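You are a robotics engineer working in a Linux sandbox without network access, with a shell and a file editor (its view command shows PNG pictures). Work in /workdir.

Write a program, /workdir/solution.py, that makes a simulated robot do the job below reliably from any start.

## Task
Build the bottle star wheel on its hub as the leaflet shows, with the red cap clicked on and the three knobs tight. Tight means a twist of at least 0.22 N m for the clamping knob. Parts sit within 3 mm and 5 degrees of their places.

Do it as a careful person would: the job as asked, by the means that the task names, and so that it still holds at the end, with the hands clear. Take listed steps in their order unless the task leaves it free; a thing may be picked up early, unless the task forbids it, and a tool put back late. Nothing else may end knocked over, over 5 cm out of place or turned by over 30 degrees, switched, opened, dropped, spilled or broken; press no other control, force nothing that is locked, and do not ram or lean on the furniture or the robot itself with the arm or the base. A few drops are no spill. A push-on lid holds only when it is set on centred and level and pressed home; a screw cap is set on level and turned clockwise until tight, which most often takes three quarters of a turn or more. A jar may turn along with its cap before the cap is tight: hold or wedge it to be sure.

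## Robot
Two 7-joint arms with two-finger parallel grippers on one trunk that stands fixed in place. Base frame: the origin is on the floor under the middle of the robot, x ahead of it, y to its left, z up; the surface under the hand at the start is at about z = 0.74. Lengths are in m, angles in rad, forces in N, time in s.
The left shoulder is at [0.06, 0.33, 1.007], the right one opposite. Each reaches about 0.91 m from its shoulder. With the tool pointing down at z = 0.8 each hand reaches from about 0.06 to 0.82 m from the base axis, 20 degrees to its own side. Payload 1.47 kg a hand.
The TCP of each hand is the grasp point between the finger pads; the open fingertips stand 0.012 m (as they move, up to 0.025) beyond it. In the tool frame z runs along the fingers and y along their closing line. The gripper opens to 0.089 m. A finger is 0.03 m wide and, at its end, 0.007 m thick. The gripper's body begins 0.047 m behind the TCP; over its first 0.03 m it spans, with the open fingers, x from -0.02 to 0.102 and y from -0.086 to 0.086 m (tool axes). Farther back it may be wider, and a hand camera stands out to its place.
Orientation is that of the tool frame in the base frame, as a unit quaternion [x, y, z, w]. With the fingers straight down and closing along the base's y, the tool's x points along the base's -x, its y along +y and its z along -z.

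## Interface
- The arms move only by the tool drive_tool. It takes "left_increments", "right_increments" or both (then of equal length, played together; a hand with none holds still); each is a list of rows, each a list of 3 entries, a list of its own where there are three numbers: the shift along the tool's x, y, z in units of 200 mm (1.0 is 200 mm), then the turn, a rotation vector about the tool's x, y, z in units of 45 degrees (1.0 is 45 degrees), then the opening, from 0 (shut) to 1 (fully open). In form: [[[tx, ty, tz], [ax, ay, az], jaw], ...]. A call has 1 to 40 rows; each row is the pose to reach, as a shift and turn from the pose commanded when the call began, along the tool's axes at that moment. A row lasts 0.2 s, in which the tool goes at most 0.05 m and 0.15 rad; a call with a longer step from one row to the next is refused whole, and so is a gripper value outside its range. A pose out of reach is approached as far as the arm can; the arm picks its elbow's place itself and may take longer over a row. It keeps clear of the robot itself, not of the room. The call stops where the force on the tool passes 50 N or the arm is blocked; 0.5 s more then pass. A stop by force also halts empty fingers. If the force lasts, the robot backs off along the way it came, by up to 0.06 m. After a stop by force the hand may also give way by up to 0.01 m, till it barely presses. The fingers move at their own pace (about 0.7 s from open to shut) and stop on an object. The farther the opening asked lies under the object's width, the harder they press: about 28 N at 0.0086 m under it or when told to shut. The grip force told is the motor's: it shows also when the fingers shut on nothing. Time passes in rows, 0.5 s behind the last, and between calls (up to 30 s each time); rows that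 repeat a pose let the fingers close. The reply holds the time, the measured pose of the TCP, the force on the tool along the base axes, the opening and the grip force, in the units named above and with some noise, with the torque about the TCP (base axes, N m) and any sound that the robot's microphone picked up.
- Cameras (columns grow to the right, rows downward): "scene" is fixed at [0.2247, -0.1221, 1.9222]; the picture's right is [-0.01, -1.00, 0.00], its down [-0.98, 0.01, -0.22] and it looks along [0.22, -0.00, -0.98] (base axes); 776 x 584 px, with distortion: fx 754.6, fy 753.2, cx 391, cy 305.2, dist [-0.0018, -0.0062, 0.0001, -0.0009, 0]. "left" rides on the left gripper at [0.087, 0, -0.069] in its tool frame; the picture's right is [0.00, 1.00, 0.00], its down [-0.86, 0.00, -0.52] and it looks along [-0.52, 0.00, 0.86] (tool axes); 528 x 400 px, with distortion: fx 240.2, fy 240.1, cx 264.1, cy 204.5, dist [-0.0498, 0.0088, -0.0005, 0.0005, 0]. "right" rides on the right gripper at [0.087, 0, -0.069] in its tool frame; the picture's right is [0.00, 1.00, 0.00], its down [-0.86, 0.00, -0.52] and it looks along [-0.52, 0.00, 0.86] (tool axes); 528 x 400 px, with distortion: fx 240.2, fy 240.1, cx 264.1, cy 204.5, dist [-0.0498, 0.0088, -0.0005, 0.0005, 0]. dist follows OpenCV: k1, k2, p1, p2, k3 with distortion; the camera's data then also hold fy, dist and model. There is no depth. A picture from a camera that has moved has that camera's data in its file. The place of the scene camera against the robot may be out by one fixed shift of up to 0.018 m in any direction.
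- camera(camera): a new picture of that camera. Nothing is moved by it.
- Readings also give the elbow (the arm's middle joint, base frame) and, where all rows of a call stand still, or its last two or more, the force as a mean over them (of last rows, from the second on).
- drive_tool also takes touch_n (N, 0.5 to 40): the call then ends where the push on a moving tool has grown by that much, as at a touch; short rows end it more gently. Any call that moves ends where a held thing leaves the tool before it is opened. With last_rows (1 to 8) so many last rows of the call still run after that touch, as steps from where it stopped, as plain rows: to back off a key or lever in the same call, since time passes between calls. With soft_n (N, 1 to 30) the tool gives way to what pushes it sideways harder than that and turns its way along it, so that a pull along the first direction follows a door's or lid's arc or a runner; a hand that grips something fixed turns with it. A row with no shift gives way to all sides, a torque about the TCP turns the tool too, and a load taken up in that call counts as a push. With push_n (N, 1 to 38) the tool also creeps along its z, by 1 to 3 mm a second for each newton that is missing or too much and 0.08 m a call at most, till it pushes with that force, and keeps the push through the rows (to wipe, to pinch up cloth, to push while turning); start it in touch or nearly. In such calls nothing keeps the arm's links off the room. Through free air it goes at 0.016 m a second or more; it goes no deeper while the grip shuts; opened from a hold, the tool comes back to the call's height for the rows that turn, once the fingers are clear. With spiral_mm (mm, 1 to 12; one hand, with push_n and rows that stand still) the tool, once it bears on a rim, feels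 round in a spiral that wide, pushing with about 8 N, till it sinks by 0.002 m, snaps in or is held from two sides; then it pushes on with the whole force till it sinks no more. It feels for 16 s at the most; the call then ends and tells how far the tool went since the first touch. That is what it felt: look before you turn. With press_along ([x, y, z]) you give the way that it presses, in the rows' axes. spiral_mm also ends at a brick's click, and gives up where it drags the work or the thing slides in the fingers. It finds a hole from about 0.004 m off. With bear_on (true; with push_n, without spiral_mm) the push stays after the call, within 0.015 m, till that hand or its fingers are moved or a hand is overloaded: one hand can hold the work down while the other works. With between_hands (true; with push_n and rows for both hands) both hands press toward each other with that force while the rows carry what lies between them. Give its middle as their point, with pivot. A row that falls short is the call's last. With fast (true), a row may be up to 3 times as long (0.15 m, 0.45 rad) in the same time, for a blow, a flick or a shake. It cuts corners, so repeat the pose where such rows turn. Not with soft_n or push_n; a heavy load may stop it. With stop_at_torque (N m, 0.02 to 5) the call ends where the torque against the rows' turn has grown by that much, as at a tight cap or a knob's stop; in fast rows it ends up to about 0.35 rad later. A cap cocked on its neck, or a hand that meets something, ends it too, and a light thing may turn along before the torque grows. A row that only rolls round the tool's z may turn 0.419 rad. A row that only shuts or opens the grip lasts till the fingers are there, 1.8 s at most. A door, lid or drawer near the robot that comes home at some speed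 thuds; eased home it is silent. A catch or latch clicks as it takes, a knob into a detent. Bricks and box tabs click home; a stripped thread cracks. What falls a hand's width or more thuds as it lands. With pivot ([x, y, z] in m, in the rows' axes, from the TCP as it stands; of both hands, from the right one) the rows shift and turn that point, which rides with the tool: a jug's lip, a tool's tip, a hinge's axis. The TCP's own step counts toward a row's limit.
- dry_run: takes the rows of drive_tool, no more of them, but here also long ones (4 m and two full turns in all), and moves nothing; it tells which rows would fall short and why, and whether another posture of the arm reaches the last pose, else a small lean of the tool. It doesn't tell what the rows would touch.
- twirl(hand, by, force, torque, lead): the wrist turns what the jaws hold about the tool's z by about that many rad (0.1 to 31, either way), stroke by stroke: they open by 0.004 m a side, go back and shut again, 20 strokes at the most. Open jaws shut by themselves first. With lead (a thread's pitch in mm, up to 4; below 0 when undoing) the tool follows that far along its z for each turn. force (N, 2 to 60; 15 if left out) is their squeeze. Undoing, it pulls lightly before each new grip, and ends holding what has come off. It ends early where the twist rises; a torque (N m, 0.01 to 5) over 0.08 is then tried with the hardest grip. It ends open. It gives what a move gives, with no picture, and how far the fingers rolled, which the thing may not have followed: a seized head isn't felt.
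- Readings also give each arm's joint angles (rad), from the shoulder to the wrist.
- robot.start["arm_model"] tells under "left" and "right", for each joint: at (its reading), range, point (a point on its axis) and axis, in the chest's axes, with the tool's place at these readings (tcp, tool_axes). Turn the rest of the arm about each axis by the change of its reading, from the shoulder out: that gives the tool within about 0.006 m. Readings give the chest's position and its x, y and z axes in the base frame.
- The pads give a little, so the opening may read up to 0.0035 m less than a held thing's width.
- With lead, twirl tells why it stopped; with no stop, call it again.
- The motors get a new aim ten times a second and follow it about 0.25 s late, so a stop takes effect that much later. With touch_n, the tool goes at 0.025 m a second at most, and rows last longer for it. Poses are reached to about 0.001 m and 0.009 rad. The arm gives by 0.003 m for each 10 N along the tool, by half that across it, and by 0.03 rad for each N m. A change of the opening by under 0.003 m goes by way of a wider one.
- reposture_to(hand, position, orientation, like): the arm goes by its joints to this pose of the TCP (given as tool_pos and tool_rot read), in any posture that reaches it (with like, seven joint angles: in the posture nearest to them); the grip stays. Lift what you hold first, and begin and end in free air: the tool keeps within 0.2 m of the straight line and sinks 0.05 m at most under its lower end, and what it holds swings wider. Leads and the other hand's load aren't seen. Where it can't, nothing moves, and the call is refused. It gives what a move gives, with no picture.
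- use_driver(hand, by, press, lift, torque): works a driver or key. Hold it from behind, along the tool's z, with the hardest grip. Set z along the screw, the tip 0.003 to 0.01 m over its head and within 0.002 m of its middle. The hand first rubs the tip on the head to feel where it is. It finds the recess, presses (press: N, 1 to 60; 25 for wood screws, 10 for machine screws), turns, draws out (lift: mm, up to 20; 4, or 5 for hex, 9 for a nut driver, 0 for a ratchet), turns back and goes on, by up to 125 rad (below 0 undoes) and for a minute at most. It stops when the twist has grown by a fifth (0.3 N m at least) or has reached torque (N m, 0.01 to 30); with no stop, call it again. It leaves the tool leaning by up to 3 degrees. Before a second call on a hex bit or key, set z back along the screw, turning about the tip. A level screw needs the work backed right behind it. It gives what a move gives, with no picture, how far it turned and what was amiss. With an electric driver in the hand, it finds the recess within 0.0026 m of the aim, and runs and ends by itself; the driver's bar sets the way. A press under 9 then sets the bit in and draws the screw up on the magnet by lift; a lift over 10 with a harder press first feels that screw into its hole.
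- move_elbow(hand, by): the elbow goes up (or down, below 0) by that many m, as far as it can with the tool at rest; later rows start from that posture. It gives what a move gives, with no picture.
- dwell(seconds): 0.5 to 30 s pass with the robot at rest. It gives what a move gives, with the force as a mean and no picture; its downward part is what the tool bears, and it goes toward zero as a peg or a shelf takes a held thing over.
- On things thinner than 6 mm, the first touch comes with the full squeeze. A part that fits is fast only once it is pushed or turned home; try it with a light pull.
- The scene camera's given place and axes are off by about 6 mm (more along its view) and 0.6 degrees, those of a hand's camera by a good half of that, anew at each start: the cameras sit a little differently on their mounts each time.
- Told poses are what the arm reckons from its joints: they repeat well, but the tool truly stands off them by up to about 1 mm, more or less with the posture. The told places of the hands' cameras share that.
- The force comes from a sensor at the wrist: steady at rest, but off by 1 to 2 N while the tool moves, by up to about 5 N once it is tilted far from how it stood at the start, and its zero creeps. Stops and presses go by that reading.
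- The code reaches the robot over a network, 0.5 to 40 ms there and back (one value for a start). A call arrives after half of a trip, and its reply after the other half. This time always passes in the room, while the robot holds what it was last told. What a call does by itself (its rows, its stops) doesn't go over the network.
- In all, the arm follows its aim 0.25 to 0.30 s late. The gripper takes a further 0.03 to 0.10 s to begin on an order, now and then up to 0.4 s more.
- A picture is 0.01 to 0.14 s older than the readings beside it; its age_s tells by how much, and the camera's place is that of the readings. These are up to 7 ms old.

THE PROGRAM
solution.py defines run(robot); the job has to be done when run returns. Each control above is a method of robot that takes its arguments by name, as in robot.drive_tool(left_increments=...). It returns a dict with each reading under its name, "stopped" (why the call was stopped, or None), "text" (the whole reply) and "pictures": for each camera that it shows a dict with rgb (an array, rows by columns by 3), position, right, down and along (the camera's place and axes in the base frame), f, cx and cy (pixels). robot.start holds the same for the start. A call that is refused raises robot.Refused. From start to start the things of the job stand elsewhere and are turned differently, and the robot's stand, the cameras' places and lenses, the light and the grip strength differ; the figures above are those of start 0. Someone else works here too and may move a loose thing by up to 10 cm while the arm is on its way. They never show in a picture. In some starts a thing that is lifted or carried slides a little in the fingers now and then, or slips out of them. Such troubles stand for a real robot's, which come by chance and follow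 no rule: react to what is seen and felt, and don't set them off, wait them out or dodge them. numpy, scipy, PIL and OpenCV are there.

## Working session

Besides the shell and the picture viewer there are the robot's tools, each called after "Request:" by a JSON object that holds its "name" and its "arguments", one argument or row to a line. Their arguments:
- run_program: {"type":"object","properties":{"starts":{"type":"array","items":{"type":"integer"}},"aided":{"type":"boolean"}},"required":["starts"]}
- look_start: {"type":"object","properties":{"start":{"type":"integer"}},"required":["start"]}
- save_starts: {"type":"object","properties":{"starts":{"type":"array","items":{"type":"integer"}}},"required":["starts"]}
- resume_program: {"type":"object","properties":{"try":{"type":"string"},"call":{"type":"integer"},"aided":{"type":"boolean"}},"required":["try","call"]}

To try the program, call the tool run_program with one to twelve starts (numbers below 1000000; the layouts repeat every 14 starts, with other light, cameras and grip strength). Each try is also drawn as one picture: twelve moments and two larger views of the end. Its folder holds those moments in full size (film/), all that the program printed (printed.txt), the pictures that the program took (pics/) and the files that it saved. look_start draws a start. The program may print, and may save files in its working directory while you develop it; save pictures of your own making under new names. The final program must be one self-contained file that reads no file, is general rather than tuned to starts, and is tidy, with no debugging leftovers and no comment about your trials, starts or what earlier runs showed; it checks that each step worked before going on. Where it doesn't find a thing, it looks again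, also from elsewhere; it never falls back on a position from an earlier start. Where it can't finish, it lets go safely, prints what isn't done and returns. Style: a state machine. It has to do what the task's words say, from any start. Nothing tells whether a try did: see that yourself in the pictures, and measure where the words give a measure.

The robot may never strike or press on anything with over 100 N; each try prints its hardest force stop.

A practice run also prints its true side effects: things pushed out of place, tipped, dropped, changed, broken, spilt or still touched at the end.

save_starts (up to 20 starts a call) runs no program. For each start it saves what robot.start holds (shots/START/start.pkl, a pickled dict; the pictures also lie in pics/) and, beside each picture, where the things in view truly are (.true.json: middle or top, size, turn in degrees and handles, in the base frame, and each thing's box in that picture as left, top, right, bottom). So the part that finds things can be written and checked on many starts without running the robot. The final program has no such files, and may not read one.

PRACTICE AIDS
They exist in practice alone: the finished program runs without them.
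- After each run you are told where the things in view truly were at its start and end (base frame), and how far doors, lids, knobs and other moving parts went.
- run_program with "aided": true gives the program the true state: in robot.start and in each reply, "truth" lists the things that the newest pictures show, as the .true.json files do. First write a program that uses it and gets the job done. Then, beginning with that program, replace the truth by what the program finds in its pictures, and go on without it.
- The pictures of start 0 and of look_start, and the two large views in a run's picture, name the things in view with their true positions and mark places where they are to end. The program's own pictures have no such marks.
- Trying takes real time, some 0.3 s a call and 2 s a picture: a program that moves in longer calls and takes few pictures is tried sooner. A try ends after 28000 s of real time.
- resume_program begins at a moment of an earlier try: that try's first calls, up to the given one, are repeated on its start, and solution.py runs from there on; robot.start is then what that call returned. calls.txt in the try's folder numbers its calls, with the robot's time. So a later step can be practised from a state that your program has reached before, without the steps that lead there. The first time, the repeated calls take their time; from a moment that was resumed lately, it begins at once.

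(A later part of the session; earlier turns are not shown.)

```bash
cd /workdir/dev/src; cat 25_finder.py
```

```text
# ---------------------------------------------------------------- the table as a map

TABLE_Z = 0.74
AREA = np.array([(0.12, -0.95), (0.92, 0.80)])
OWN_PAINTS = {HUB: ("bright", "slate"), RAIL: ("wood", "brass"), TRAY: ("wood", "brass"), RISER: ("wood", "brass"),
              PLATE: ("orange",), DISC: ("blue", "slate"), PAD: ("green",), CAP: ("red",),
              WASHER: ("brass", "bright", "wood"), SPACER: ("bright", "dark", "grey", "wood", "orange"),
              KNOB: ("dark", "grey", "bright")}
FIXTURES = (HUB, RAIL, TRAY, RISER)
SURE, LIKELY = 0.42, 0.3      # merits from which a thing counts as found, and as worth a closer look


def cells(points, size):
    """The row and column in a map of the area for each point."""
    last = np.rint((AREA[1] - AREA[0]) / size).astype(int) - 1
    index = np.clip(np.rint((points[..., :2] - AREA[0]) / size).astype(int), 0, last)
    return index[..., 0], index[..., 1]


def centres(size):
    rows, columns = np.rint((AREA[1] - AREA[0]) / size).astype(int)
    return AREA[0] + size * np.stack(np.mgrid[:rows, :columns], -1)


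def round_brush(radius):
    return cv2.getStructuringElement(cv2.MORPH_ELLIPSE, (2 * radius + 1, 2 * radius + 1))


def relief(things):
    """The height of the things over the table, in cells of a millimetre."""
    heights = np.zeros(np.rint((AREA[1] - AREA[0]) / MM).astype(int), np.float32)
    for thing in things:
        points = apply(thing.pose, thing.shape.dense)
        np.maximum.at(heights, cells(points, MM), (points[:, 2] - TABLE_Z).astype(np.float32))
    return heights


def silhouette(thing, view, first=0):
    mask = np.zeros(view.size[::-1], np.uint8)
    if (thing.middle - view.camera[:3, 3]) @ view.camera[:3, 2] > 0.02:
        for prism in thing.shape.prisms[first:]:
            loop = prism.loops[0]
            ends = [view.project(apply(thing.pose, np.c_[loop, np.full(len(loop), z)])).astype(np.int32)
                    for z in (prism.z0, prism.z1)]
            for polygon in ends + list(np.stack([*ends, *np.roll(ends[::-1], 1, 1)], 1)):
                cv2.fillPoly(mask, [polygon], 1)
    return mask


# ---------------------------------------------------------------- finding things

def attitudes(shape, standing):
    """The ways in which a shape may stand, or else lie, lean or stand on its head."""
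    def turns(fold):
        return np.arange(0, 360 / fold, 15) if fold else [0]

    lying = {PAD: [(tilt, roll) for tilt in (65, 90, 115) for roll in (0, 90, 180, 270)],
             KNOB: [(70, 0), (90, 0), (150, 0)], CAP: [(25, 0), (90, 0)], SPACER: [(90, 0)], WASHER: []}[shape]
    if standing:
        ways = [(yaw, 0, 0) for yaw in turns(shape.fold)]
    else:
        ways = [(yaw, tilt, roll) for tilt, roll in lying for yaw in turns(2 if shape is SPACER else 1)]
        ways += [(yaw, 180, 0) for yaw in turns(shape.fold) if shape not in (SPACER, WASHER)]
    return [(upright(0, yaw * DEG) @ about("y", tilt * DEG) @ about("z", roll * DEG))[:3, :3] for yaw, tilt, roll in ways]


def merit(shape, pose, views, others):
    """How well the views bear out a pose: the share of edges found, less any wrong colour."""
    outlines = [Outline(shape, pose, view, others, 2) for view in views]
    right = total = 0
    points = apply(pose, shape.skin[::max(1, len(shape.skin) // 150)])
    points += 0.1 * (points.mean(0) - points)
    for view in views:
        pixels = view.project(points)
        seen = view.sees(pixels) & ~hidden_by(others, points, view.camera[:3, 3])
        paints = view.sample(view.paints, pixels[seen], cv2.INTER_NEAREST)
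        right += np.isin(paints, [PAINTS.index(name) for name in OWN_PAINTS[shape]]).sum()
        total += seen.sum()
    return agreement([o for o in outlines if len(o.points)], pose) * min(1, 0.25 + right / max(total, 1))


def best_views(views, point, others, count):
    """The views that show the point largest and unhidden."""
    def rank(view):
        pixel = view.project(point[None])
        ring = pixel + 12 * circle(1, sides=4)
        shown = view.sees(np.vstack([pixel, ring])).mean() - 0.5 * hidden_by(others, point[None], view.camera[:3, 3])[0]
        return shown / np.linalg.norm(view.camera[:3, 3] - point)

    ranks = np.array([rank(view) for view in views])
    return [views[k] for k in np.argsort(-ranks)[:count] if ranks[k] > 0]


def search(shape, spot, floors, views, ways, span):
    """Tries each attitude at all places round the spot; gives the poses, the best first."""
    steps = np.arange(-span, span + 1, 2) * MM
    shifts = np.stack(np.meshgrid(steps, steps, np.array(floors) - floors[0]), -1).reshape(-1, 3)
    own = [view.painted(*OWN_PAINTS[shape]) * 1.0 - view.painted("grey") for view in views]
    found = []
    for axes in ways:
        pose = shape.resting(axes, spot, floors[0])
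        middle = apply(pose, shape.middle)
        inside = apply(pose, shape.skin[::max(1, len(shape.skin) // 40)])
        scores, weight = np.zeros(len(shifts)), 10
        for view, paint in zip(views, own):
            outline = Outline(shape, pose, view)
            stride = max(1, len(outline.pixels) // 80)
            moved = view.project(middle + shifts) - view.project(middle)

            def near(pixels):
                index = np.clip(np.rint(pixels + moved[:, None]).astype(int), 0, view.size - 1)
                return index[..., 1], index[..., 0]

            if len(outline.pixels):
                way = np.rint(np.arctan2(*outline.normals[::stride].T[::-1]) * 8 / np.pi).astype(int) % 8
                score = view.guides[(way, *near(outline.pixels[::stride]))].mean(1) / 100
                if shape.colour:
                    score += 0.4 * paint[near(view.project(inside))].mean(1)
                scores += len(outline.pixels) * score
                weight += len(outline.pixels)
        found.append((scores.max() / weight, shifted(pose, shifts[scores.argmax()])))
    return [pose for _, pose in sorted(found, key=lambda entry: -entry[0])]


def squared(shape, pose):
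    """The nearest pose in which the shape stands square, either way up, or lies level."""
    angle = wrapped(lean(pose), np.pi / 2)
    axes = turned(unit(np.cross(pose[:3, 2], UP)) * angle) @ pose[:3, :3]
    return frame(apply(pose, shape.middle) - axes @ shape.middle, axes)


def refine(shape, pose, views, others, reaches=(4, 2)):
    """Fits a pose, square to the table unless a lean fits clearly better; gives it and its merit."""
    prior = doubt(5, 0.02, 10, 1 if shape is HUB else 0.1) if shape in FIXTURES else doubt(5, 10)
    pose = fit(shape, pose, views, others, prior, reaches)[0]
    found = [(pose, merit(shape, pose, views, others))]
    if shape not in FIXTURES and abs(wrapped(lean(pose), np.pi / 2)) < min(12 * DEG, 2.5 * MM / shape.reach):
        pose = fit(shape, squared(shape, pose), views, others, doubt(3, 0.05, 5), (2,))[0]
        found.append((pose, merit(shape, pose, views, others) + 0.02))
    return max(found, key=lambda entry: entry[1])


def lookalikes(shape, pose):
    """Other poses in which a pad or a knob that does not stand would look much the same."""
    if shape is KNOB:
        return [pose @ about("z", angle * DEG) for angle in (20, 40)]
    ends = [frame((0, 0, height)) @ about("x", np.pi) for height in (0.040, 0.056, 0.072)]
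    ends += [frame((0, 0, height)) for height in (-0.016, 0, 0.016)]
    return [pose @ end @ about("z", angle) for end in ends for angle in (0, np.pi)] if shape is PAD else []


def possible(shape, pose, others):
    """Whether a thing can be there: not inside the table or another thing."""
    skin = apply(pose, shape.skin)
    if skin[:, 2].min() < TABLE_Z - 7 * MM:
        return False
    inner = apply(pose, shape.middle) + 0.8 * (skin - apply(pose, shape.middle))
    for other in others:
        if np.linalg.norm(other.middle - apply(pose, shape.middle)) < other.shape.reach + shape.reach:
            if np.mean(other.shape.distance(apply(inverse(other.pose), inner)) < 0) > 0.2:
                return False
    return True


class Finder:
    """Looks for things in a set of views, leaving aside what the known things explain; hints are guesses to try."""

    CELL = 3 * MM

    def __init__(self, views, known, hints=()):
        self.views, self.known, self.hints = views, [], hints
        self.grid = centres(self.CELL)
        self.layers, self.unsure = {}, []
        self.covered, self.plain, self.taken = ([np.zeros(view.size[::-1], bool) for view in views] for _ in range(3))
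        for thing in known:
            self.explain(thing)

    def explain(self, thing):
        """Marks the pixels that the thing takes up, those in which it shows, and their surroundings."""
        self.known.append(thing)
        for view, covered, plain, taken in zip(self.views, self.covered, self.plain, self.taken):
            mask = silhouette(thing, view)
            taken |= cv2.erode(mask, round_brush(2)) * bool(thing.shape.colour) > 0
            mask = cv2.dilate(mask, round_brush(3)) > 0
            own = view.painted(*OWN_PAINTS[thing.shape]) | (thing.shape.radius < 0.03)
            if thing.shape is HUB:
                own = view.painted("slate") | (cv2.dilate(silhouette(thing, view, 1), round_brush(2)) > 0)
            covered |= mask & own
            plain |= mask & (cv2.dilate(own.astype(np.uint8), round_brush(3)) > 0)

    @cached_property
    def decks(self):
        """The height of the broad raised tops on which a part may have come to lie."""
        heights = relief([thing for thing in self.known if thing.shape in (HUB, PLATE, DISC)])[cells(self.grid, MM)]
        for change in (cv2.MORPH_CLOSE, cv2.MORPH_OPEN):
            heights = cv2.morphologyEx(heights, change, round_brush(7 if change == cv2.MORPH_OPEN else 4))
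        return heights * (heights > 0.02)

    def from_above(self, images, level, raised=False):
        """The mean of what the views show at each cell, at this height over the table or the decks."""
        if (level, raised) not in self.layers:
            self.layers = dict(list(self.layers.items())[-2:])
            points = np.dstack([self.grid, np.full(self.grid.shape[:2], TABLE_Z + level * MM + (self.decks if raised else 0))])
            maps = [np.int16(np.rint(view.project(points))) for view in self.views]
            seen = sum(cv2.remap(view.clear, m, None, cv2.INTER_NEAREST) for view, m in zip(self.views, maps))
            self.layers[level, raised] = maps, seen
        maps, seen = self.layers[level, raised]
        total = sum(cv2.remap((image * view.clear).astype(np.float32), m, None, cv2.INTER_NEAREST)
                    for image, view, m in zip(images, self.views, maps))
        return total / (seen + 0.5)

    def coloured(self, shape):
        return [view.painted(*OWN_PAINTS[shape]) & ~covered for view, covered in zip(self.views, self.covered)]

    def large(self, shape):
        """The best match for a large thing, as its pose and its merit."""
        level = {PLATE: 28, RISER: 17}.get(shape, 8)
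        paint = self.from_above(self.coloured(shape), level)
        bare = self.from_above([view.painted("grey") for view in self.views], level)
        reach = int(shape.radius / self.CELL) + 8
        offsets = self.CELL * np.stack(np.mgrid[-reach:reach + 1, -reach:reach + 1], -1)
        fold = {HUB: 4, RAIL: 2}.get(shape, shape.fold)
        scores, yaws, found = np.full(paint.shape, -9.0), np.zeros(paint.shape), [(None, 0)]
        found += [refine(shape, hint.pose, best_views(self.views, hint.middle, [], 4), self.known, (8, 4, 2))
                  for hint in self.hints if hint.shape is shape]
        for yaw in np.arange(0, 2 * np.pi / fold, min(10 * DEG, 0.008 / shape.radius)) if fold else [0]:
            gap = shape.prisms[0].flat_distance(spun(offsets, -yaw))
            inside, band = ((mask / mask.sum()).astype(np.float32) for mask in (gap < 0, (gap > 0) & (gap < 0.018)))
            score = cv2.filter2D(paint - bare, -1, inside) - cv2.filter2D(paint - 0.5 * bare, -1, band)
            scores, yaws = np.maximum(scores, score), np.where(score > scores, yaw, yaws)
        for _ in range(3):
            cell = np.unravel_index(scores.argmax(), scores.shape)
            spot = self.grid[cell]
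            views = best_views(self.views, np.r_[spot, TABLE_Z + level * MM], [], 9 if shape is RAIL else 4)
            turns = np.arange(fold) * 2 * np.pi / fold if shape.fold == 1 else [0]
            found += [refine(shape, upright((*spot, TABLE_Z + floor), yaws[cell] + turn), views, self.known, (12, 8, 4, 2))
                      for floor in ((0, 18 * MM) if shape is PLATE else (0,)) for turn in turns]
            found = [entry for entry in found if entry[1] == 0 or possible(shape, entry[0], self.known)]
            if max(entry[1] for entry in found) > 0.45:
                break
            scores[np.linalg.norm(self.grid - spot, axis=2) < shape.radius] = -9
        return max(found, key=lambda entry: entry[1])

    def unexplained(self):
        """Where the views show small edges or colours that no known thing accounts for."""
        images = []
        for view, covered, plain, taken in zip(self.views, self.covered, self.plain, self.taken):
            strange = ~view.painted("grey", "unseen") & ~plain
            wide = cv2.morphologyEx(strange.astype(np.uint8), cv2.MORPH_CLOSE, round_brush(3))
            wide = cv2.dilate(cv2.morphologyEx(wide, cv2.MORPH_OPEN, round_brush(24)), round_brush(5))
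            marks = ((view.edges > 50) | taken) & ~plain | view.painted("bright", "brass") & ~covered
            images.append(cv2.dilate((marks & (wide == 0)).astype(np.uint8), round_brush(2)))
        return images

    def evidence(self, shapes):
        """Where the views agree that one of these small things is on the table."""
        images = self.coloured(shapes[0]) if shapes[0] in (PAD, CAP) else self.unexplained()
        bars = [cv2.line(np.zeros((33, 33), np.uint8), end, (32 - end[0], 32 - end[1]), 1)
                for end in np.rint(16 + circle(16, sides=24)[:12]).astype(int).tolist()]
        layers = [cv2.GaussianBlur(self.from_above(images, level, True), (0, 0), 2.2) for level in (10, 22, 36)]
        return np.max([layer - 0.8 * np.max([cv2.morphologyEx(layer, cv2.MORPH_OPEN, bar) for bar in bars], 0)
                       for layer in layers], 0)

    def ground(self, hub):
        """Masks of the cells: the open table top, and the leaflet that stands behind the hub."""
        bare = self.from_above([view.painted("grey") | plain for view, plain in zip(self.views, self.plain)], 0)
        other = self.from_above([~view.painted("grey") & ~plain for view, plain in zip(self.views, self.plain)], 0)
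        edges = self.from_above([cv2.dilate(np.uint8((view.edges > 30) & ~plain), round_brush(3))
                                 for view, plain in zip(self.views, self.plain)], 0)
        patches = ndimage.label(cv2.morphologyEx(np.uint8(bare > other + 1.5 * edges), cv2.MORPH_OPEN, round_brush(4)))[0]
        patches = patches == np.bincount(patches[patches > 0]).argmax()
        top = np.zeros(bare.shape, np.uint8)
        cv2.fillConvexPoly(top, cv2.convexHull(cv2.findNonZero(np.uint8(patches))), 1)
        behind = (self.grid[..., 0] > hub[0] + 0.12) & (np.abs(self.grid[..., 1] - hub[1]) < 0.45)
        wall = cv2.morphologyEx(np.uint8((other > 3 * bare) & behind), cv2.MORPH_CLOSE, round_brush(2))
        wall = cv2.morphologyEx(wall, cv2.MORPH_OPEN, np.ones((13, 13)))
        return top > cv2.dilate(np.maximum.accumulate(wall), np.ones((15, 15))), wall > 0

    def small(self, shapes, spot):
        """The best match near the spot among these shapes, as a loose thing, or None."""
        near = [thing for thing in self.known if thing.shape.radius > 0.03
                and np.linalg.norm(thing.middle[:2] - spot) < thing.shape.reach + 0.02]
        heights = relief(near)[cells(spot + np.vstack([circle(r * MM, sides=8) for r in (4, 8, 13)]), MM)]
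        floors = TABLE_Z + np.unique(np.round(np.percentile(heights, [0, 40, 85]) / (4 * MM))) * 4 * MM
        on_peg = any(np.linalg.norm(peg - spot) < 0.012 for peg in self.pegs())
        views = best_views(self.views, np.r_[spot, floors[-1] + 0.02], self.known, 5)
        found = []

        def consider(shape, poses, highest=np.inf):
            for pose in poses:
                pose, score = refine(shape, pose, views, self.known)
                if apply(pose, shape.skin)[:, 2].min() < highest and possible(shape, pose, self.known):
                    found.append(Thing(shape, pose, True, score * (1 if len(views) > 1 else 0.8)))
            found.sort(key=lambda thing: -thing.merit)

        for hint in self.hints if views else ():
            if hint.shape in shapes and np.linalg.norm(hint.middle[:2] - spot) < hint.shape.reach:
                consider(hint.shape, [hint.pose])
        for standing in (True, False) if views else ():
            for shape in shapes:
                resting = [TABLE_Z + 18 * MM] if shape is WASHER and on_peg else floors
                poses = search(shape, spot, resting, views, attitudes(shape, standing), 18 if shape is PAD else 12)
                count = {PAD: 4 if standing else 12, KNOB: 2 if standing else 5}.get(shape, 2)
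                consider(shape, poses[:count], resting[-1] + 6 * MM)
            if shapes[0].colour and found and found[0].merit > 0.66:
                break
        if found and found[0].merit > 0.25 and lean(found[0].pose) > 12 * DEG:
            consider(found[0].shape, lookalikes(found[0].shape, found[0].pose), floors[-1] + 6 * MM)
        return found[0] if found else None

    def pegs(self):
        return [apply(thing.pose, np.r_[peg, 0] * MM)[:2] for thing in self.known if thing.shape is RAIL for peg in PEGS]

    def spots(self, shapes, where):
        """Where to look for these shapes, the likeliest places first."""
        yield from (hint.middle[:2] for hint in self.hints if hint.shape in shapes and where[cells(hint.middle, self.CELL)])
        if shapes == (WASHER,):
            yield from sorted(self.pegs(), key=lambda peg: np.linalg.norm(peg - np.mean(self.pegs(), 0)))
            return
        allowed, count = where.copy(), None
        while True:
            if count != len(self.known):
                evidence, count = self.evidence(shapes), len(self.known)
            if (evidence * allowed).max() < 0.1:
                return
            spot = self.grid.reshape(-1, 2)[(evidence * allowed).argmax()]
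            allowed[np.linalg.norm(self.grid - spot, axis=2) < 0.016] = False
            yield spot

    def gather(self, missing, where):
        """Finds as many of the missing small shapes as it can, on the cells of this mask."""
        missing, things = list(missing), []

        def take(thing):
            things.append(thing)
            missing.remove(thing.shape)
            self.explain(thing)

        for kinds in ((PAD,), (CAP,), (WASHER,), (SPACER, KNOB, WASHER)):
            doubtful = []
            for spot in self.spots(kinds, where) if set(kinds) & set(missing) else ():
                wanted = [shape for shape in kinds if shape in missing]
                if not wanted or len(doubtful) == 12:
                    break
                thing = self.small(wanted, spot) if where[cells(spot, self.CELL)] else None
                if thing and not where[cells(thing.middle, self.CELL)]:
                    thing = None
                if thing and thing.merit > SURE:
                    take(thing)
                elif kinds != (WASHER,):
                    doubtful.append((thing.merit if thing else 0, thing, spot))
            for score, thing, spot in sorted(doubtful, key=lambda entry: -entry[0]):
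                if score > LIKELY and thing.shape in missing and possible(thing.shape, thing.pose, self.known):
                    take(thing)
                elif set(kinds) & set(missing):
                    self.unsure.append(spot)
        return things
```

```bash
cd /workdir/dev/src; cat 30_arm.py
```

```text
# ---------------------------------------------------------------- the arms

FULL_OPEN = 0.0889
LIMIT_MARGIN = 0.08                                   # rad that each joint keeps off its ends
SPARE = np.array([0.1, 0.1, 0.1, 0, 0.1, 0.1, 0.25])  # what a plan keeps in hand besides, as the posture drifts
HAND_BALLS = np.array([(0, 0, 0, 0.025), (0, 0, -0.247, 0.05), (0.089, 0, -0.08, 0), (0, 0.06, -0.08, 0), (0, -0.06, -0.08, 0)])
OWN_BASE, OTHER_BASE = 0.105, 0.17                    # how far these balls keep off the axes of the arms' bases


class Arm:
    """One arm: its kinematics, its latest readings and its moves."""

    def __init__(self, rig, hand):
        self.rig, self.hand = rig, hand
        start = rig.robot.start
        model = start["arm_model"][hand]
        chest = frame(start["chest position"], np.array(start["chest axes"]).T)
        self.zero = np.array(model["at"])
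        self.limits = np.array(model["range"]) + [LIMIT_MARGIN, -LIMIT_MARGIN]
        self.limits[[3, 5], 0] = 0.42, 0.2     # the elbow and the wrist stay bent
        self.limits[4] = -1.9, 1.9
        self.pivots = apply(chest, model["point"])
        self.axes = unit(model["axis"]) @ chest[:3, :3].T
        axes = Rotation.from_matrix(np.array(model["tool_axes"]).T).as_matrix()
        self.tool_at_zero = chest @ frame(model["tcp"], axes)
        self.shoulder = self.pivots[0]
        self.side = 1 if hand == "left" else -1
        self.jaw = 1.0
        self.offset = np.zeros(3)     # from where the arm reckons its tool to be to where it is
        self.aim = self.pose

    def reading(self, name):
        return np.array(self.rig.readings[f"{self.hand}_{name}"])

    @property
    def pose(self):
        return frame(self.reading("tool_pos") + self.offset, Rotation.from_quat(self.reading("tool_rot")).as_matrix())

    @property
    def joints(self):
        return self.reading("joint angles")

    @property
    def opening(self):
        return float(self.reading("opening"))

    def forward(self, joints):
        """The tool's pose, and a point on and the direction of each joint's axis."""
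        turn, shift, pivots, axes = np.eye(3), np.zeros(3), [], []
        for pivot, axis, angle in zip(self.pivots, self.axes, joints - self.zero):
            pivots.append(turn @ pivot + shift)
            axes.append(turn @ axis)
            turn = turn @ turned(axis * angle)
            shift = pivots[-1] - turn @ pivot
        return frame(shift, turn) @ self.tool_at_zero, np.array(pivots), np.array(axes)

    def _step(self, joints, goal, pull=0.0):
        """One damped least-squares step toward the goal; pull raises the elbow."""
        pose, pivots, axes = self.forward(joints)
        jacobian = np.vstack([np.cross(axes, pose[:3, 3] - pivots).T, 0.3 * axes.T])
        error = twist_to(pose, goal) * [1, 1, 1, 0.3, 0.3, 0.3]
        wish = np.zeros(7)
        wish[2] = -pull * joints[2]
        solved = np.linalg.solve(jacobian @ jacobian.T + 1e-4 * np.eye(6), error - jacobian @ wish)
        step = wish + jacobian.T @ solved
        return joints + step / max(1, np.abs(step).max() / 0.5), np.linalg.norm(error)

    def _excess(self, joints, pose, spare):
        """How far a posture goes beyond the joints' limits, or the hand into the room round a base."""
        balls = apply(pose, HAND_BALLS[:, :3])[:, :2]
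        gaps = [np.linalg.norm(balls - arm.shoulder[:2], axis=1) - HAND_BALLS[:, 3] - (OWN_BASE if arm is self else OTHER_BASE)
                for arm in self.rig.arms]
        return np.maximum(np.r_[self.limits[:, 0] + spare - joints, joints + spare - self.limits[:, 1], -5 * np.min(gaps)], 0)

    def posture(self, goal):
        """Joint angles that reach the goal with the elbow up, or None."""
        wrist = goal[:3, 3] - 0.247 * goal[:3, 2] - self.shoulder
        if np.linalg.norm(wrist) > 0.72:
            return None
        joints = np.array([np.arctan2(wrist[1], wrist[0]) * self.axes[0, 2], 0.2, 0, 1.8, 0, 1.4, 0])
        pose, _, axes = self.forward(joints)
        level = turned(np.cross(goal[:3, 2], pose[:3, 2])) @ goal[:3, 0]
        joints[6] = np.arctan2(np.cross(pose[:3, 0], level) @ axes[6], pose[:3, 0] @ level)
        for count in range(40):
            joints, error = self._step(joints, goal, 0.7 if count < 20 else 0)
            if error < 2e-4 and (abs(joints[2]) < 0.1 or count >= 20):
                joints[6] = wrapped(joints[6])
                return None if self._excess(joints, goal, SPARE).any() else joints
        return None

    def follow(self, joints, path, spare=SPARE):
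        """The joint angles along a path of poses, or None if the arm cannot keep to it."""
        trail, allowed = [], self._excess(joints, self.forward(joints)[0], spare)
        allowed += 0.05 * (allowed > 0)
        for goal in path:
            before = joints
            for _ in range(3):
                joints, error = self._step(joints, goal)
            if error > 0.003 or np.abs(joints - before).max() > 0.6 or (self._excess(joints, goal, spare) > allowed).any():
                return None
            trail.append(joints)
        return trail

    def eased(self, pose, straight=True):
        """The nearest pose in the middle of the arm's reach; if straight, with the fingers straight down."""
        out = pose[:2, 3] - self.shoulder[:2]
        spot = self.shoulder[:2] + unit(out) * np.clip(np.linalg.norm(out), 0.33, 0.48)
        swing = unit(np.cross(UP, pose[:3, 2])) * (np.pi - lean(pose)) * straight
        return frame((*spot, pose[2, 3]), turned(swing) @ pose[:3, :3])

    def _play(self, poses, **options):
        steps = [inverse(self.aim) @ pose for pose in poses]
        rows = [[(s[:3, 3] / 0.2).tolist(), (turn_of(s[:3, :3]) / (45 * DEG)).tolist(), self.jaw] for s in steps]
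        return self.rig.call("drive_tool", **{f"{self.hand}_increments": rows}, **options)

    def drive(self, path, jaw=None, **options):
        """Runs through the poses; gives the reason if the robot stopped or fell short on the way."""
        if jaw is not None:
            self.jaw = float(np.clip(jaw / FULL_OPEN, 0, 1))
        for first in range(0, len(path), 40):
            chunk = path[first:first + 40]
            stopped = self._play(chunk, **options)
            miss = twist_to(chunk[-1], self.pose)
            size = np.linalg.norm(miss[:3]) + 0.1 * np.linalg.norm(miss[3:])
            self.aim = self.pose if stopped or size > 0.005 else nudged(chunk[-1], 0.25 * miss)
            if size > 0.005 and not stopped: DEV.note("   MISS", miss * 1e3, self.joints, self.rig.readings["text"][:200].replace("\n", "|"))  #dev
            if stopped or size > 0.015:
                return stopped or "it fell short"
        return None

    def push(self, newtons, rows, **options):
        """Pushes along the tool with this force, and then eases off."""
        stopped = self._play([self.aim] * rows, push_n=newtons, **options)
        DEV.feel("   pushed", self, stopped)  #dev
        self._play([self.aim] * 3, push_n=1)
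        self.aim = self.pose

    def slide(self, goal, step=0.02, turn=0.1, rest=0, **options):
        return self.drive(line(self.aim, goal, step, turn) + [goal] * rest, **options)

    def settle(self, goal, within=0.3 * MM):
        """The joints move in small steps, so aim again until the tool stands where it should."""
        for _ in range(5):
            self.slide(goal, 0.01, 0.05, rest=1)
            miss = twist_to(self.pose, goal)
            if np.linalg.norm(miss[:2]) < within and np.linalg.norm(miss[3:]) < 0.007:
                break
            self.aim = nudged(self.aim, -0.3 * miss)

    def set_jaws(self, opening):
        self.drive([self.aim], jaw=opening)

    def look(self):
        return self.rig.look(self)


def line(start, goal, step, turn, spins=0):
    """Poses on the straight way to the goal, with so many extra full turns about the vertical."""
    change = Rotation.from_matrix(goal[:3, :3] @ start[:3, :3].T).as_quat()
    yaw = wrapped(2 * np.arctan2(change[2], change[3]))
    swing = turn_of(turned(-yaw * UP) @ goal[:3, :3] @ start[:3, :3].T)
    yaw += 2 * np.pi * spins
    shift = goal[:3, 3] - start[:3, 3]
    count = int(np.ceil(max(np.linalg.norm(shift) / step, np.hypot(yaw, np.linalg.norm(swing)) / turn, 1)))
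    return [frame(start[:3, 3] + share * shift, turned(share * yaw * UP) @ turned(share * swing) @ start[:3, :3])
            for share in np.arange(1, count + 1) / count]


class Rig:
    """The robot: its calls, its latest readings, its arms and their cameras."""

    def __init__(self, robot):
        self.robot = robot
        self.readings = robot.start
        self.mounts = {hand: CAMERA for hand in HANDS}
        self.arms = [Arm(self, hand) for hand in HANDS]
        self.heard = ""

    def call(self, control, **arguments):
        try:
            self.readings = getattr(self.robot, control)(**arguments)
        except self.robot.Refused as refusal:
            raise Trouble(f"{control} was refused: {refusal}") from None
        self.heard += str(self.readings.get("heard", ""))
        DEV.called(self, control)  #dev
        return self.readings["stopped"]

    def look(self, arm):
        picture = self.robot.camera(camera=arm.hand)["pictures"][arm.hand]
        DEV.called(self, "camera", arm)  #dev
        return View(picture, arm.hand, arm.opening, self.mounts, arm.offset)
```

```bash
cd /workdir/dev/src; cat 40_plan.py
```

```text
# ---------------------------------------------------------------- room for the hand

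MARGINS = (1, 2, 3, 5, 8)     # mm that the hand keeps off things when it grips or lets go
TRAVEL_MARGIN = 25            # mm that it keeps off them on its way
TRAVEL_FLOOR = 0.085          # its height over the table on its way, clear of a standing pad
JAW_GAP = 0.005               # between each open finger and the part


@lru_cache(maxsize=None)
def gripper_points(millimetres):
    """Points all over the hand at this opening, close together on the fingers."""
    points = []
    for box in gripper_boxes(millimetres * MM):
        spacing = 4 * MM if box[2] > -0.02 else 8 * MM if box[2] > -0.1 else 16 * MM
        steps = [np.linspace(-1, 1, int(2 * half / spacing) + 2) for half in box[3:]]
        grid = np.stack(np.meshgrid(*steps), -1).reshape(-1, 3)
        points.append(box[:3] + grid[np.abs(grid).max(1) == 1] * box[3:])
    return np.vstack(points)


def hand_points(*openings):
    return np.vstack([gripper_points(round(opening / MM)) for opening in openings])


class Room:
    """The heights that the hand has to stay above, grown sideways by several margins."""

    def __init__(self, things, wall):
        heights = relief(things) / MM
        heights = np.where(heights > 0, np.minimum(heights + 1.5, 255), 0).astype(np.uint8)
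        heights |= cv2.resize(np.uint8(wall) * 255, heights.shape[::-1], interpolation=cv2.INTER_NEAREST)
        self.grown = {margin: cv2.dilate(heights, round_brush(margin)) for margin in (0, *MARGINS)}
        self.grown[TRAVEL_MARGIN] = cv2.dilate(heights, np.ones((2 * TRAVEL_MARGIN,) * 2))

    def lack(self, points, margin):
        """How far the points have to rise to be clear; below zero if they are."""
        return (TABLE_Z + MM * self.grown[margin][cells(points, MM)] - points[..., 2]).max(-1)

    def clearance(self, points):
        """The widest margin that the points keep, 0 if they would touch something."""
        points = points[points[:, 2] < TABLE_Z + 0.26]
        return next((margin for margin in MARGINS[::-1] if self.lack(points, margin) <= 0), 0)

    def height(self, pose, points, floor):
        """The height of the tool at which these points of it travel safely."""
        points = apply(pose, points[::3])
        return pose[2, 3] + max(self.lack(points, TRAVEL_MARGIN), TABLE_Z + floor - points[:, 2].min()) + 0.02

    def reaches(self, arm, pose, points):
        """Whether the arm reaches the pose, and the height over it at which it travels."""
        rise = max(0, self.height(pose, points, TRAVEL_FLOOR) - pose[2, 3])
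        return all(arm.posture(shifted(pose, UP * height)) is not None for height in (rise + 0.01, 0))

    def route(self, arm, start, joints, goal, points, floor, pace=1.0, spare=SPARE):
        """A way up, across and down to the goal that the arm can follow, and its joints there."""
        step, turn = 0.04 * pace, 0.13 * pace
        for detour, spins in product((False, True), (0, 1, -1)):
            stops = [start] + line(start, goal, 0.1 if detour else step, 0.5 if detour else turn, spins)
            stops = [start, *(arm.eased(stop, floor > 0) for stop in stops), goal] if detour else stops
            across = [start] + [pose for pair in zip(stops, stops[1:]) for pose in line(*pair, 1.01 * step, 1.01 * turn)]
            heights = np.array([max(pose[2, 3], self.height(pose, points, floor)) for pose in across])
            apart = np.abs(np.arange(len(across)) - np.arange(len(across))[:, None])
            heights = (heights - 0.018 * np.maximum(apart - 1, 0)).max(1)
            across = [shifted(pose, UP * (height - pose[2, 3])) for pose, height in zip(across, heights)]
            path = (line(start, across[0], 0.025, turn) + across[:1]) * bool(heights[0] > start[2, 3] + 0.005)
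            path += across[1:] + line(across[-1], goal, 0.025, turn) * bool(heights[-1] > goal[2, 3])
            trail = arm.follow(joints, path, spare)
            if trail:
                return path, trail[-1]
        return None, None


# ---------------------------------------------------------------- grips

class Pinch:
    """Two opposite places where a shape can be squeezed, in mm and degrees.

    The fingers close across width along one of the azimuths (any, if None), on a patch
    of this breadth round the centre between two heights.  In a grip for fitting the
    part, the tool is along its axis with the fingertips at the height tip.
    """

    def __init__(self, width, heights, tip=None, azimuths=None, centre=(0, 0), breadth=0):
        self.width, self.tip, self.azimuths = width * MM, tip, azimuths
        self.centre = np.r_[centre, 0] * MM
        self.patch = np.array(list(product(np.linspace(-breadth / 2, breadth / 2, 3), np.arange(*heights, 1.0)))) * MM

    def frames(self, pose):
        """Frames on the part whose y is a closing line, for the part at this pose."""
        level = np.degrees(np.arctan2(pose[2, 1], pose[2, 0])) + 90 if abs(pose[2, 2]) < 0.99 else -np.degrees(heading(pose))
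        return [upright(self.centre, (azimuth - 90) * DEG) for azimuth in self.azimuths or level + np.arange(0, 360, 15)]


PINCHES = {SPACER: [Pinch(20, (1, 30), 18)],
           PAD: [Pinch(7.5, (55, 70), 57.5, (0, 180), (6.05, 0), 24), Pinch(25.4, (3, 70), 57.5, (90, 270), (6.05, 0), 7),
                 Pinch(20.3, (3, 54), None, (0, 180), (-0.35, 0), 15), Pinch(15.8, (3, 54), None, (90, 270), (-7.55, 0), 5)],
           DISC: [Pinch(39.5, (7, 20), 11)],
           CAP: [Pinch(29.6, (1, 16), 5)],
           WASHER: [Pinch(21.6, (0, 3), -2.5), Pinch(21.6, (0, 3), 3)],
           KNOB: [Pinch(30, (28, 41), 31, range(30, 360, 60)), Pinch(33, (28, 41)), Pinch(15.6, (1, 27))]}
RIGHTINGS = [(0,), (90, -90), (180,)]     # leans at which a part may be set down, the best first


class Plan:
    """A move of a thing by an arm; hold is the tool's pose on the thing, seat is where it is fitted."""

    def __init__(self, arm, thing, hold, width, goal, seat=None, droop=0.0, way=()):
        self.arm, self.thing, self.hold, self.width = arm, thing, hold, width
        self.goal, self.seat, self.droop, self.way = goal, seat, droop, list(way)
        self.lookout = []     # the tool's way from beside the thing to just over it

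    @property
    def opening(self):
        return self.width + 2 * JAW_GAP

    def points(self):
        """The hand and its load, along the tool's axes."""
        return np.vstack([hand_points(self.width), apply(inverse(self.hold), self.thing.shape.skin)])


def way_out(tool):
    """The direction nearest to straight up in which open fingers keep their gap from a part."""
    return unit(UP - tool[2, 1] * tool[:3, 1])


def slides_off(shape, pose, hold, width):
    """Whether the fingers squeeze nothing but the pinch, and open ones pass the part on their way out."""
    shut, parted = (apply(hold, hand_points(opening)[::2]) for opening in (width + 2 * MM, width + 2 * JAW_GAP))
    rising = parted + np.arange(0, 2 * shape.reach, 5 * MM)[:, None, None] * (way_out(pose @ hold) @ pose[:3, :3])
    near = [points[np.linalg.norm(points - shape.middle, axis=-1) < shape.reach + 2 * MM] for points in (shut, rising)]
    return shape.distance(near[0]).min(initial=1) > -0.6 * MM and shape.distance(near[1]).min(initial=1) > 1.2 * MM


def fitting_grips(thing):
    for pinch in PINCHES[thing.shape]:
        if pinch.tip is not None:
            for base in pinch.frames(thing.pose):
                yield base @ frame(UP * (pinch.tip * MM + fingertip(pinch.width))) @ about("y", np.pi), pinch


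def turning_grips(thing, room, leans):
    """Grips from which the thing can be set down at one of these leans: score, hold, width, axes."""
    shape, offsets = thing.shape, np.array(list(product(np.arange(-40, 41, 2), np.arange(-70, 71, 2)))) * MM
    for pinch in PINCHES[shape]:
        gaps = pinch.width / 2 + np.array([MM, JAW_GAP + MM, JAW_GAP + 0.007])
        tips = np.array(list(product(np.linspace(-0.016, 0.016, 5), [*gaps, *-gaps], (0, -0.006, -0.013, -0.025))))
        for slant, rest in product(np.arange(-180, 180, 15), leans):
            tool = about("y", np.pi + slant * DEG)
            if not -47 < wrapped(slant + rest, 360) < 62:
                continue
            patch = pinch.patch @ tool[np.ix_((0, 2), (0, 2))] - offsets[:, None]
            covered = (np.abs(patch[..., 0]) < 0.014) & (patch[..., 1] < -0.5 * MM) & (patch[..., 1] > -0.03)
            usable = covered.sum(1) >= min(21, len(pinch.patch) - 3)
            patch, covered, places = patch[usable], covered[usable], np.insert(offsets[usable], 1, 0, 1)
            middle = (patch * covered[..., None]).sum(1) / covered.sum(1)[:, None]
            scores = np.minimum(covered.sum(1) / 3, 16) - 150 * np.linalg.norm(middle + (0, 0.01), axis=1)
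            for base in pinch.frames(thing.pose):
                source, axes = thing.pose @ base @ tool, (about("y", rest * DEG) @ inverse(base))[:3, :3]
                tilts = np.array([np.degrees(np.arctan2(source[2, 0], -source[2, 2])), wrapped(slant + rest, 360)])
                if abs(source[2, 1]) > 0.5 or not -47 < tilts[0] < 62:
                    continue
                fingers, landed = tips + places[:, None], shape.resting(axes, np.zeros(2), 0) @ base @ tool
                free = (room.lack(apply(source, fingers), 3) < -1.5 * MM) & (apply(landed, fingers)[..., 2].min(1) > 2 * MM)
                free[free] = shape.distance(apply(base @ tool, fingers[free])).min(1, initial=1) > 0.3 * MM
                if free.any():
                    best = np.where(free, scores, -np.inf).argmax()
                    hold = base @ tool @ frame(places[best] - UP * fingertip(pinch.width))
                    yield scores[best] - 0.002 * np.sum((tilts - 5) ** 2), hold, pinch.width, axes


# ---------------------------------------------------------------- handling a star plate

# A plate is held by the tip of one arm, where it would swivel if it were carried level.
# So it is tipped up as it is lifted, laid on the far stud, and levelled on that.
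PLATE_WIDTH = 0.028
HINGE = frame((0.103, 0, 0.006))
STUD_TOP = 0.112


def drooped(angle):
    return HINGE @ about("y", -angle) @ inverse(HINGE)


def tipping(room, pose, hold, droop):
    """The tool's way from the grip until the plate hangs clear, even if it swivels."""
    path, rise = [], 0.0
    for angle in np.arange(3, 67, 3) * DEG:
        skin = apply(pose @ drooped(angle), PLATE.skin)
        rise = max(rise, room.lack(skin, 0) + 2 * MM, apply(pose, PLATE.skin)[:, 2].min() - skin[:, 2].min())
        path.append(shifted(pose @ drooped(min(angle, droop)) @ hold, UP * rise))
    return path


def levelling(level, hold, droop, swivel):
    """The tool's way while the plate, hanging at droop + swivel, is levelled on the far stud."""
    path = []
    for share in np.linspace(1, 0, int((droop + swivel) / (3 * DEG)) + 2):
        angle = share * (droop + swivel)
        hinge = (-0.042, 0, 0) + apply(about("y", -angle), (0.145 + 0.025 * np.sin(angle), 0, 0.006))
        path.append(level @ frame(hinge - HINGE[:3, 3]) @ drooped(share * droop) @ hold)
    return path


def hanging_points(hold, droop):
    plates = [apply(inverse(hold) @ drooped(angle * DEG - droop), PLATE.skin) for angle in (droop / DEG, 45, 66)]
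    return np.vstack([hand_points(PLATE_WIDTH), *plates])


# ---------------------------------------------------------------- choosing the next move

class Seat:
    """Where a part belongs; it meets its guide entry mm higher, and is let go drop mm higher."""

    def __init__(self, shape, pose, entry, drop):
        self.shape, self.pose, self.entry, self.drop = shape, pose, entry * MM, drop * MM

    def turns(self):
        return np.arange(self.shape.fold or 24) * 2 * np.pi / (self.shape.fold or 24)

    def bears(self, thing, higher=2 * MM):
        """Whether the thing stands upright over this seat, at most so much higher than it belongs."""
        shift = thing.pose[:3, 3] - self.pose[:3, 3]
        return (thing.shape is self.shape and np.linalg.norm(shift[:2]) < 2.5 * MM
                and -3 * MM < shift[2] < higher and lean(thing.pose) < 4 * DEG)


class Planner:
    """Plans on what is known of the table; after setbacks chance has a say, so that other ways get tried."""

    def __init__(self, arms, things, wall, top, setbacks):
        self.arms, self.things, self.wall, self.top, self.setbacks = arms, things, wall, top, setbacks
        self.hub = next(thing for thing in things if thing.shape is HUB)
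        self.random = np.random.default_rng(setbacks)
        self.rooms = {}

    def chance(self):
        return self.random.normal(0, 0.5 * np.clip(self.setbacks - 1, 0, 4))

    def room(self, without=None):
        if without not in self.rooms:
            self.rooms[without] = Room([thing for thing in self.things if thing is not without], self.wall)
        return self.rooms[without]

    def covered(self, thing):
        others = [other for other in self.things if other.loose and other is not thing
                  and np.linalg.norm(other.middle - thing.middle) < other.shape.reach + thing.shape.reach]
        top = thing.middle + 0.85 * (thing.skin - thing.middle)
        return bool(others) and (TABLE_Z + relief(others)[cells(top, MM)] - top[:, 2]).max() > 8 * MM

    def next_move(self, seats):
        """The fitting of a part if one can be fitted, else a move that makes way for that."""
        shape, arm = seats[0].shape, self.arms[0]
        away = {thing: np.linalg.norm((thing.middle - self.hub.middle)[:2]) for thing in self.things if thing.loose}
        loose = sorted(away, key=lambda thing: away[thing] + 0.2 * self.chance())
        parts = [thing for thing in loose if thing.shape is shape]
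        small = [thing for thing in loose if thing.shape is not PLATE]

        def crowding(things):
            return (other for other in small if other not in things and other.moves < 2 and any(
                other.shape.distance(apply(inverse(other.pose), thing.skin)).min() < 0.06 for thing in things))

        if shape is PLATE:
            under = [thing for thing in small if away[thing] < 0.135 + 0.025 * (lean(thing.pose) > 30 * DEG)
                     + 0.06 * all(other.posture(tool_down(thing.middle + 0.2 * UP, np.pi / 2 * other.side)) is None for other in self.arms)]
            plans = chain(map(self.setting_down, chain(under, crowding(under))),
                          (self.laying(thing, seats[0]) for thing in parts), map(self.setting_down, crowding(parts)))
        else:
            parts.sort(key=lambda thing: arm.posture(tool_down(thing.middle, np.pi / 2 * arm.side)) is None)
            plans = chain((self.fitting(thing, seats) for thing in parts), map(self.setting_down, chain(parts, crowding(parts))))
        for plan in filter(None, plans):
            return plan
        raise Trouble(f"there is no way to fit a {shape.name}")

    def lookout(self, arm, grip, opening):
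        """A way from beside a grip to just over it, so that the camera sees the part from two places."""
        room, points = self.room(), hand_points(opening + 0.03)
        over, ways = shifted(grip @ frame((0, 0, -0.025)), UP * 0.02), []
        for aside in ((0, 0.07), (0, -0.07), (0, 0.04), (0, -0.04), (0.05, 0), (-0.05, 0)):
            steps = [over] + line(over, over @ frame((*aside, 0)), 0.012, 1)
            rises = np.maximum.accumulate([max(0, room.lack(apply(step, points), 8) + 0.012) for step in steps])
            beside, above, near = (shifted(steps[k], UP * rises[j]) for k, j in ((-1, -1), (0, -1), (0, 0)))
            cost = beside[2, 3] + 0.2 * np.linalg.norm(beside[:3, 3] - arm.shoulder) - 1.5 * np.linalg.norm(aside)
            ways.append((cost, [beside] + line(beside, above, 0.025, 0.1) + line(above, near, 0.02, 0.1)))
        for _, way in sorted(ways, key=lambda entry: entry[0]):
            if room.reaches(arm, way[0], points) and arm.follow(arm.posture(way[0]), way + line(way[-1], grip, 0.02, 0.1)):
                return way
        return []

    def workable(self, plan):
        """Whether the arm can look at the part first, and can rise with it at both ends of the move."""
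        room, grip = self.room(plan.thing), plan.thing.pose @ plan.hold
        if plan.way or all(room.reaches(plan.arm, pose, plan.points()) for pose in (grip, plan.goal @ plan.hold)):
            plan.lookout = self.lookout(plan.arm, grip, plan.opening)
        return bool(plan.lookout)

    def fitting(self, thing, seats):
        if lean(thing.pose) > 30 * DEG or self.covered(thing):
            return None
        room, options = self.room(thing), []
        seats = [seat for seat in seats if seat.bears(thing, seat.entry)] or seats
        for hold, pinch in fitting_grips(thing):
            points = hand_points(pinch.width, pinch.width + 2 * JAW_GAP)
            source = room.clearance(apply(thing.pose @ hold, points))
            if source < 2 or not slides_off(thing.shape, thing.pose, hold, pinch.width):
                continue
            for number, seat in enumerate(seats):
                for turn in seat.turns()[::1 if thing.shape.fold else 2]:
                    goal = seat.pose @ upright(UP * seat.drop, turn)
                    target = room.clearance(apply(goal @ hold, points))
                    swing = abs(wrapped(heading(goal @ hold) - heading(thing.pose @ hold)))
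                    score = min(source, 5) + min(target, 5) + (source + target) / 8 - 0.4 * swing
                    score -= 2 * PINCHES[thing.shape].index(pinch) + 0.5 * number + self.chance()
                    if target >= 1:
                        options.append((score, hold, pinch.width, goal, seat))
        options.sort(key=lambda option: -option[0])
        for arm in self.arms:
            reaches = lru_cache(None)(lambda key: arm.posture(np.frombuffer(key).reshape(4, 4)) is not None)
            for _, hold, width, goal, seat in options:
                plan = Plan(arm, thing, hold, width, goal, seat)
                if all(reaches(np.round(pose @ hold, 4).tobytes()) for pose in (thing.pose, goal)) and self.workable(plan):
                    return plan
        return None

    def free_spots(self, thing):
        """Clear places on the table within reach of the arm that is nearest the hub, the handiest first."""
        grid = centres(Finder.CELL)
        free = self.top & (self.room(thing).grown[2][cells(grid, MM)] == 0)
        space = cv2.distanceTransform(np.uint8(free), cv2.DIST_L2, 5)[::6, ::6].ravel() * Finder.CELL
        spots = grid[::6, ::6].reshape(-1, 2)
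        away = np.linalg.norm(spots - self.hub.middle[:2], axis=1)
        shoulder = min((arm.shoulder for arm in self.arms), key=lambda point: np.linalg.norm(point - self.hub.middle))
        good = ((space > thing.shape.radius + 0.016) & (away > 0.15 + thing.shape.reach) & (spots[:, 0] < self.hub.middle[0] + 0.15)
                & (np.linalg.norm(spots - shoulder[:2], axis=1) < 0.65))
        cost = away + 0.5 * np.linalg.norm(spots - thing.middle[:2], axis=1) - 8 * np.minimum(space, 0.05)
        return spots[good][np.argsort(cost[good])]

    def landing(self, arm, thing, hold, width, axes):
        """A pose on a free spot at which the arm can set the thing down and grip it anew, or None."""
        room, holds = self.room(thing), [(hold, width)]
        landed = Thing(thing.shape, thing.shape.resting(axes, AREA.mean(0), TABLE_Z))
        if axes[2, 2] < 0.9:
            grips = sorted(turning_grips(landed, Room([], self.wall & False), RIGHTINGS[int(axes[2, 2] < -0.9)]),
                           key=lambda grip: -grip[0])
            holds += islice(((grip[1], grip[2]) for grip in grips if slides_off(thing.shape, landed.pose, *grip[1:3])), 1)
            if len(holds) == 1:
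                return None
        points = np.vstack([apply(grip, hand_points(size, size + 2 * JAW_GAP)) for grip, size in holds] + [thing.shape.skin])
        facing = heading(thing.pose @ hold) - heading(landed.pose @ hold)
        for spot in self.free_spots(thing)[:360:3]:
            for turn in (0, 30, -30, 60, -60, 90, -90, 120, -120, 150, -150, 180):
                goal = thing.shape.resting(about("z", facing + turn * DEG)[:3, :3] @ axes, spot, TABLE_Z)
                if room.lack(apply(shifted(goal, UP * 1.5 * MM), points), 8) <= 0 and all(
                        room.reaches(arm, goal @ grip, apply(inverse(grip), points)) for grip, _ in holds):
                    return goal
        return None

    def setting_down(self, thing):
        """A move to a free spot that leaves the thing upright, or at least no worse than it is."""
        if self.covered(thing) or thing.moves > 5:
            return None
        room = self.room(thing)
        for leans in RIGHTINGS[:1 + round(lean(thing.pose) / (90 * DEG))]:
            grips = sorted(turning_grips(thing, room, leans), key=lambda grip: 3 * self.chance() - grip[0])
            usable = (grip[1:] for least in (3, 2) for grip in grips if self.graspable(thing, *grip[1:], least))
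            for (hold, width, axes), arm in product(islice(usable, 40), self.arms):
                plan = Plan(arm, thing, hold, width, thing.pose)
                if self.workable(plan):
                    plan.goal = self.landing(arm, thing, hold, width, axes)
                    if plan.goal is not None:
                        return plan
        return None

    def graspable(self, thing, hold, width, axes, margin):
        """Whether the fingers get round the thing with this margin, and off it once it has these axes."""
        grip = thing.pose @ hold
        points = apply(grip, hand_points(width, width + 2 * JAW_GAP))
        return (all(self.room(thing).lack(points + way_out(grip) * rise, margin) <= 0 for rise in (0, 0.012, 0.024, 0.036))
                and slides_off(thing.shape, thing.pose, hold, width) and slides_off(thing.shape, frame(axes=axes), hold, width))

    def laying(self, thing, seat):
        """The fitting of a plate, tipped as far as an arm can manage."""
        room, points = self.room(thing), hand_points(PLATE_WIDTH, PLATE_WIDTH + 2 * JAW_GAP)
        for droop, flip, arm in product(np.radians((55, 45, 30, 15, 0)), (0, np.pi), self.arms):
            options = []
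            for tip, side, deep in product(np.radians(range(0, 360, 60)), np.radians((60, 180, 300)), (-0.001, 0.002, 0.007)):
                hold = frame((0.111, 0, fingertip(PLATE_WIDTH) - deep)) @ about("y", np.pi) @ about("z", flip)
                source, goal = thing.pose @ about("z", tip), seat.pose @ about("z", side)
                drop = max(seat.drop, room.lack(apply(goal @ hold, points), 2))
                clear = room.clearance(apply(source @ hold, points))
                if (clear >= 2 or deep < 0 and room.lack(apply(source @ hold, points), 2) < 2 * MM) and drop < 0.01:
                    cost = abs(wrapped(heading(goal) - heading(source))) - 0.3 * clear
                    cost += 300 * abs(deep - (0.002 if droop > 40 * DEG else 0.007)) + self.chance()
                    options.append((cost, source, shifted(goal, UP * drop), hold))
            for _, source, goal, hold in sorted(options, key=lambda option: option[0]):
                way = self.plate_way(arm, room, source, goal, hold, droop)
                if way:
                    thing.pose, plan = source, Plan(arm, thing, hold, PLATE_WIDTH, goal, seat, droop, way)
                    if self.workable(plan):
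                        return plan
        return None

    def plate_way(self, arm, room, source, goal, hold, droop):
        """The tool's whole way with a plate, if the arm can keep to it."""
        level = shifted(goal, UP * (self.hub.pose[2, 3] + STUD_TOP - goal[2, 3]))
        up, down = tipping(room, source, hold, droop), levelling(level, hold, droop, 60 * DEG - droop)
        joints = arm.posture(source @ hold)
        if joints is None or any(arm.posture(pose) is None for pose in (goal @ hold, up[-1], down[0])):
            return None
        if room.clearance(np.vstack([apply(shifted(pose, UP * 3 * MM), hand_points(PLATE_WIDTH)) for pose in up[::3] + down[::3]])) < 1:
            return None
        trail, down = arm.follow(joints, up), down + line(down[-1], goal @ hold, 0.02, 0.1)
        across, joints = room.route(arm, up[-1], trail[-1], down[0], hanging_points(hold, droop), 0) if trail else (None, None)
        return up + across + down if across and arm.follow(joints, down) else None


def leaflet(hub):
    """The seats of each step of the leaflet, for a hub at this pose."""
    def on_studs(shape, height, drop):
        return [Seat(shape, hub @ frame(np.r_[stud, height] * MM), STUD_TOP / MM - height, drop) for stud in STUDS]

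    def on_post(shape, height, entry, drop):
        return [Seat(shape, hub @ frame(UP * height * MM), entry - height, drop)]

    slots = [Seat(PAD, hub @ about("z", angle * DEG) @ frame((0.0699, 0, 0.035)), 54, 0.5) for angle in range(30, 360, 60)]
    return [on_post(PLATE, 35, 112, 1), on_studs(SPACER, 47, 0.5), on_post(PLATE, 77, 112, 1), slots,
            on_post(DISC, 89, 112, 0.5), on_post(CAP, 110, 120, 0), on_studs(WASHER, 95, 4.5), on_studs(KNOB, 97.6, 0)]
```

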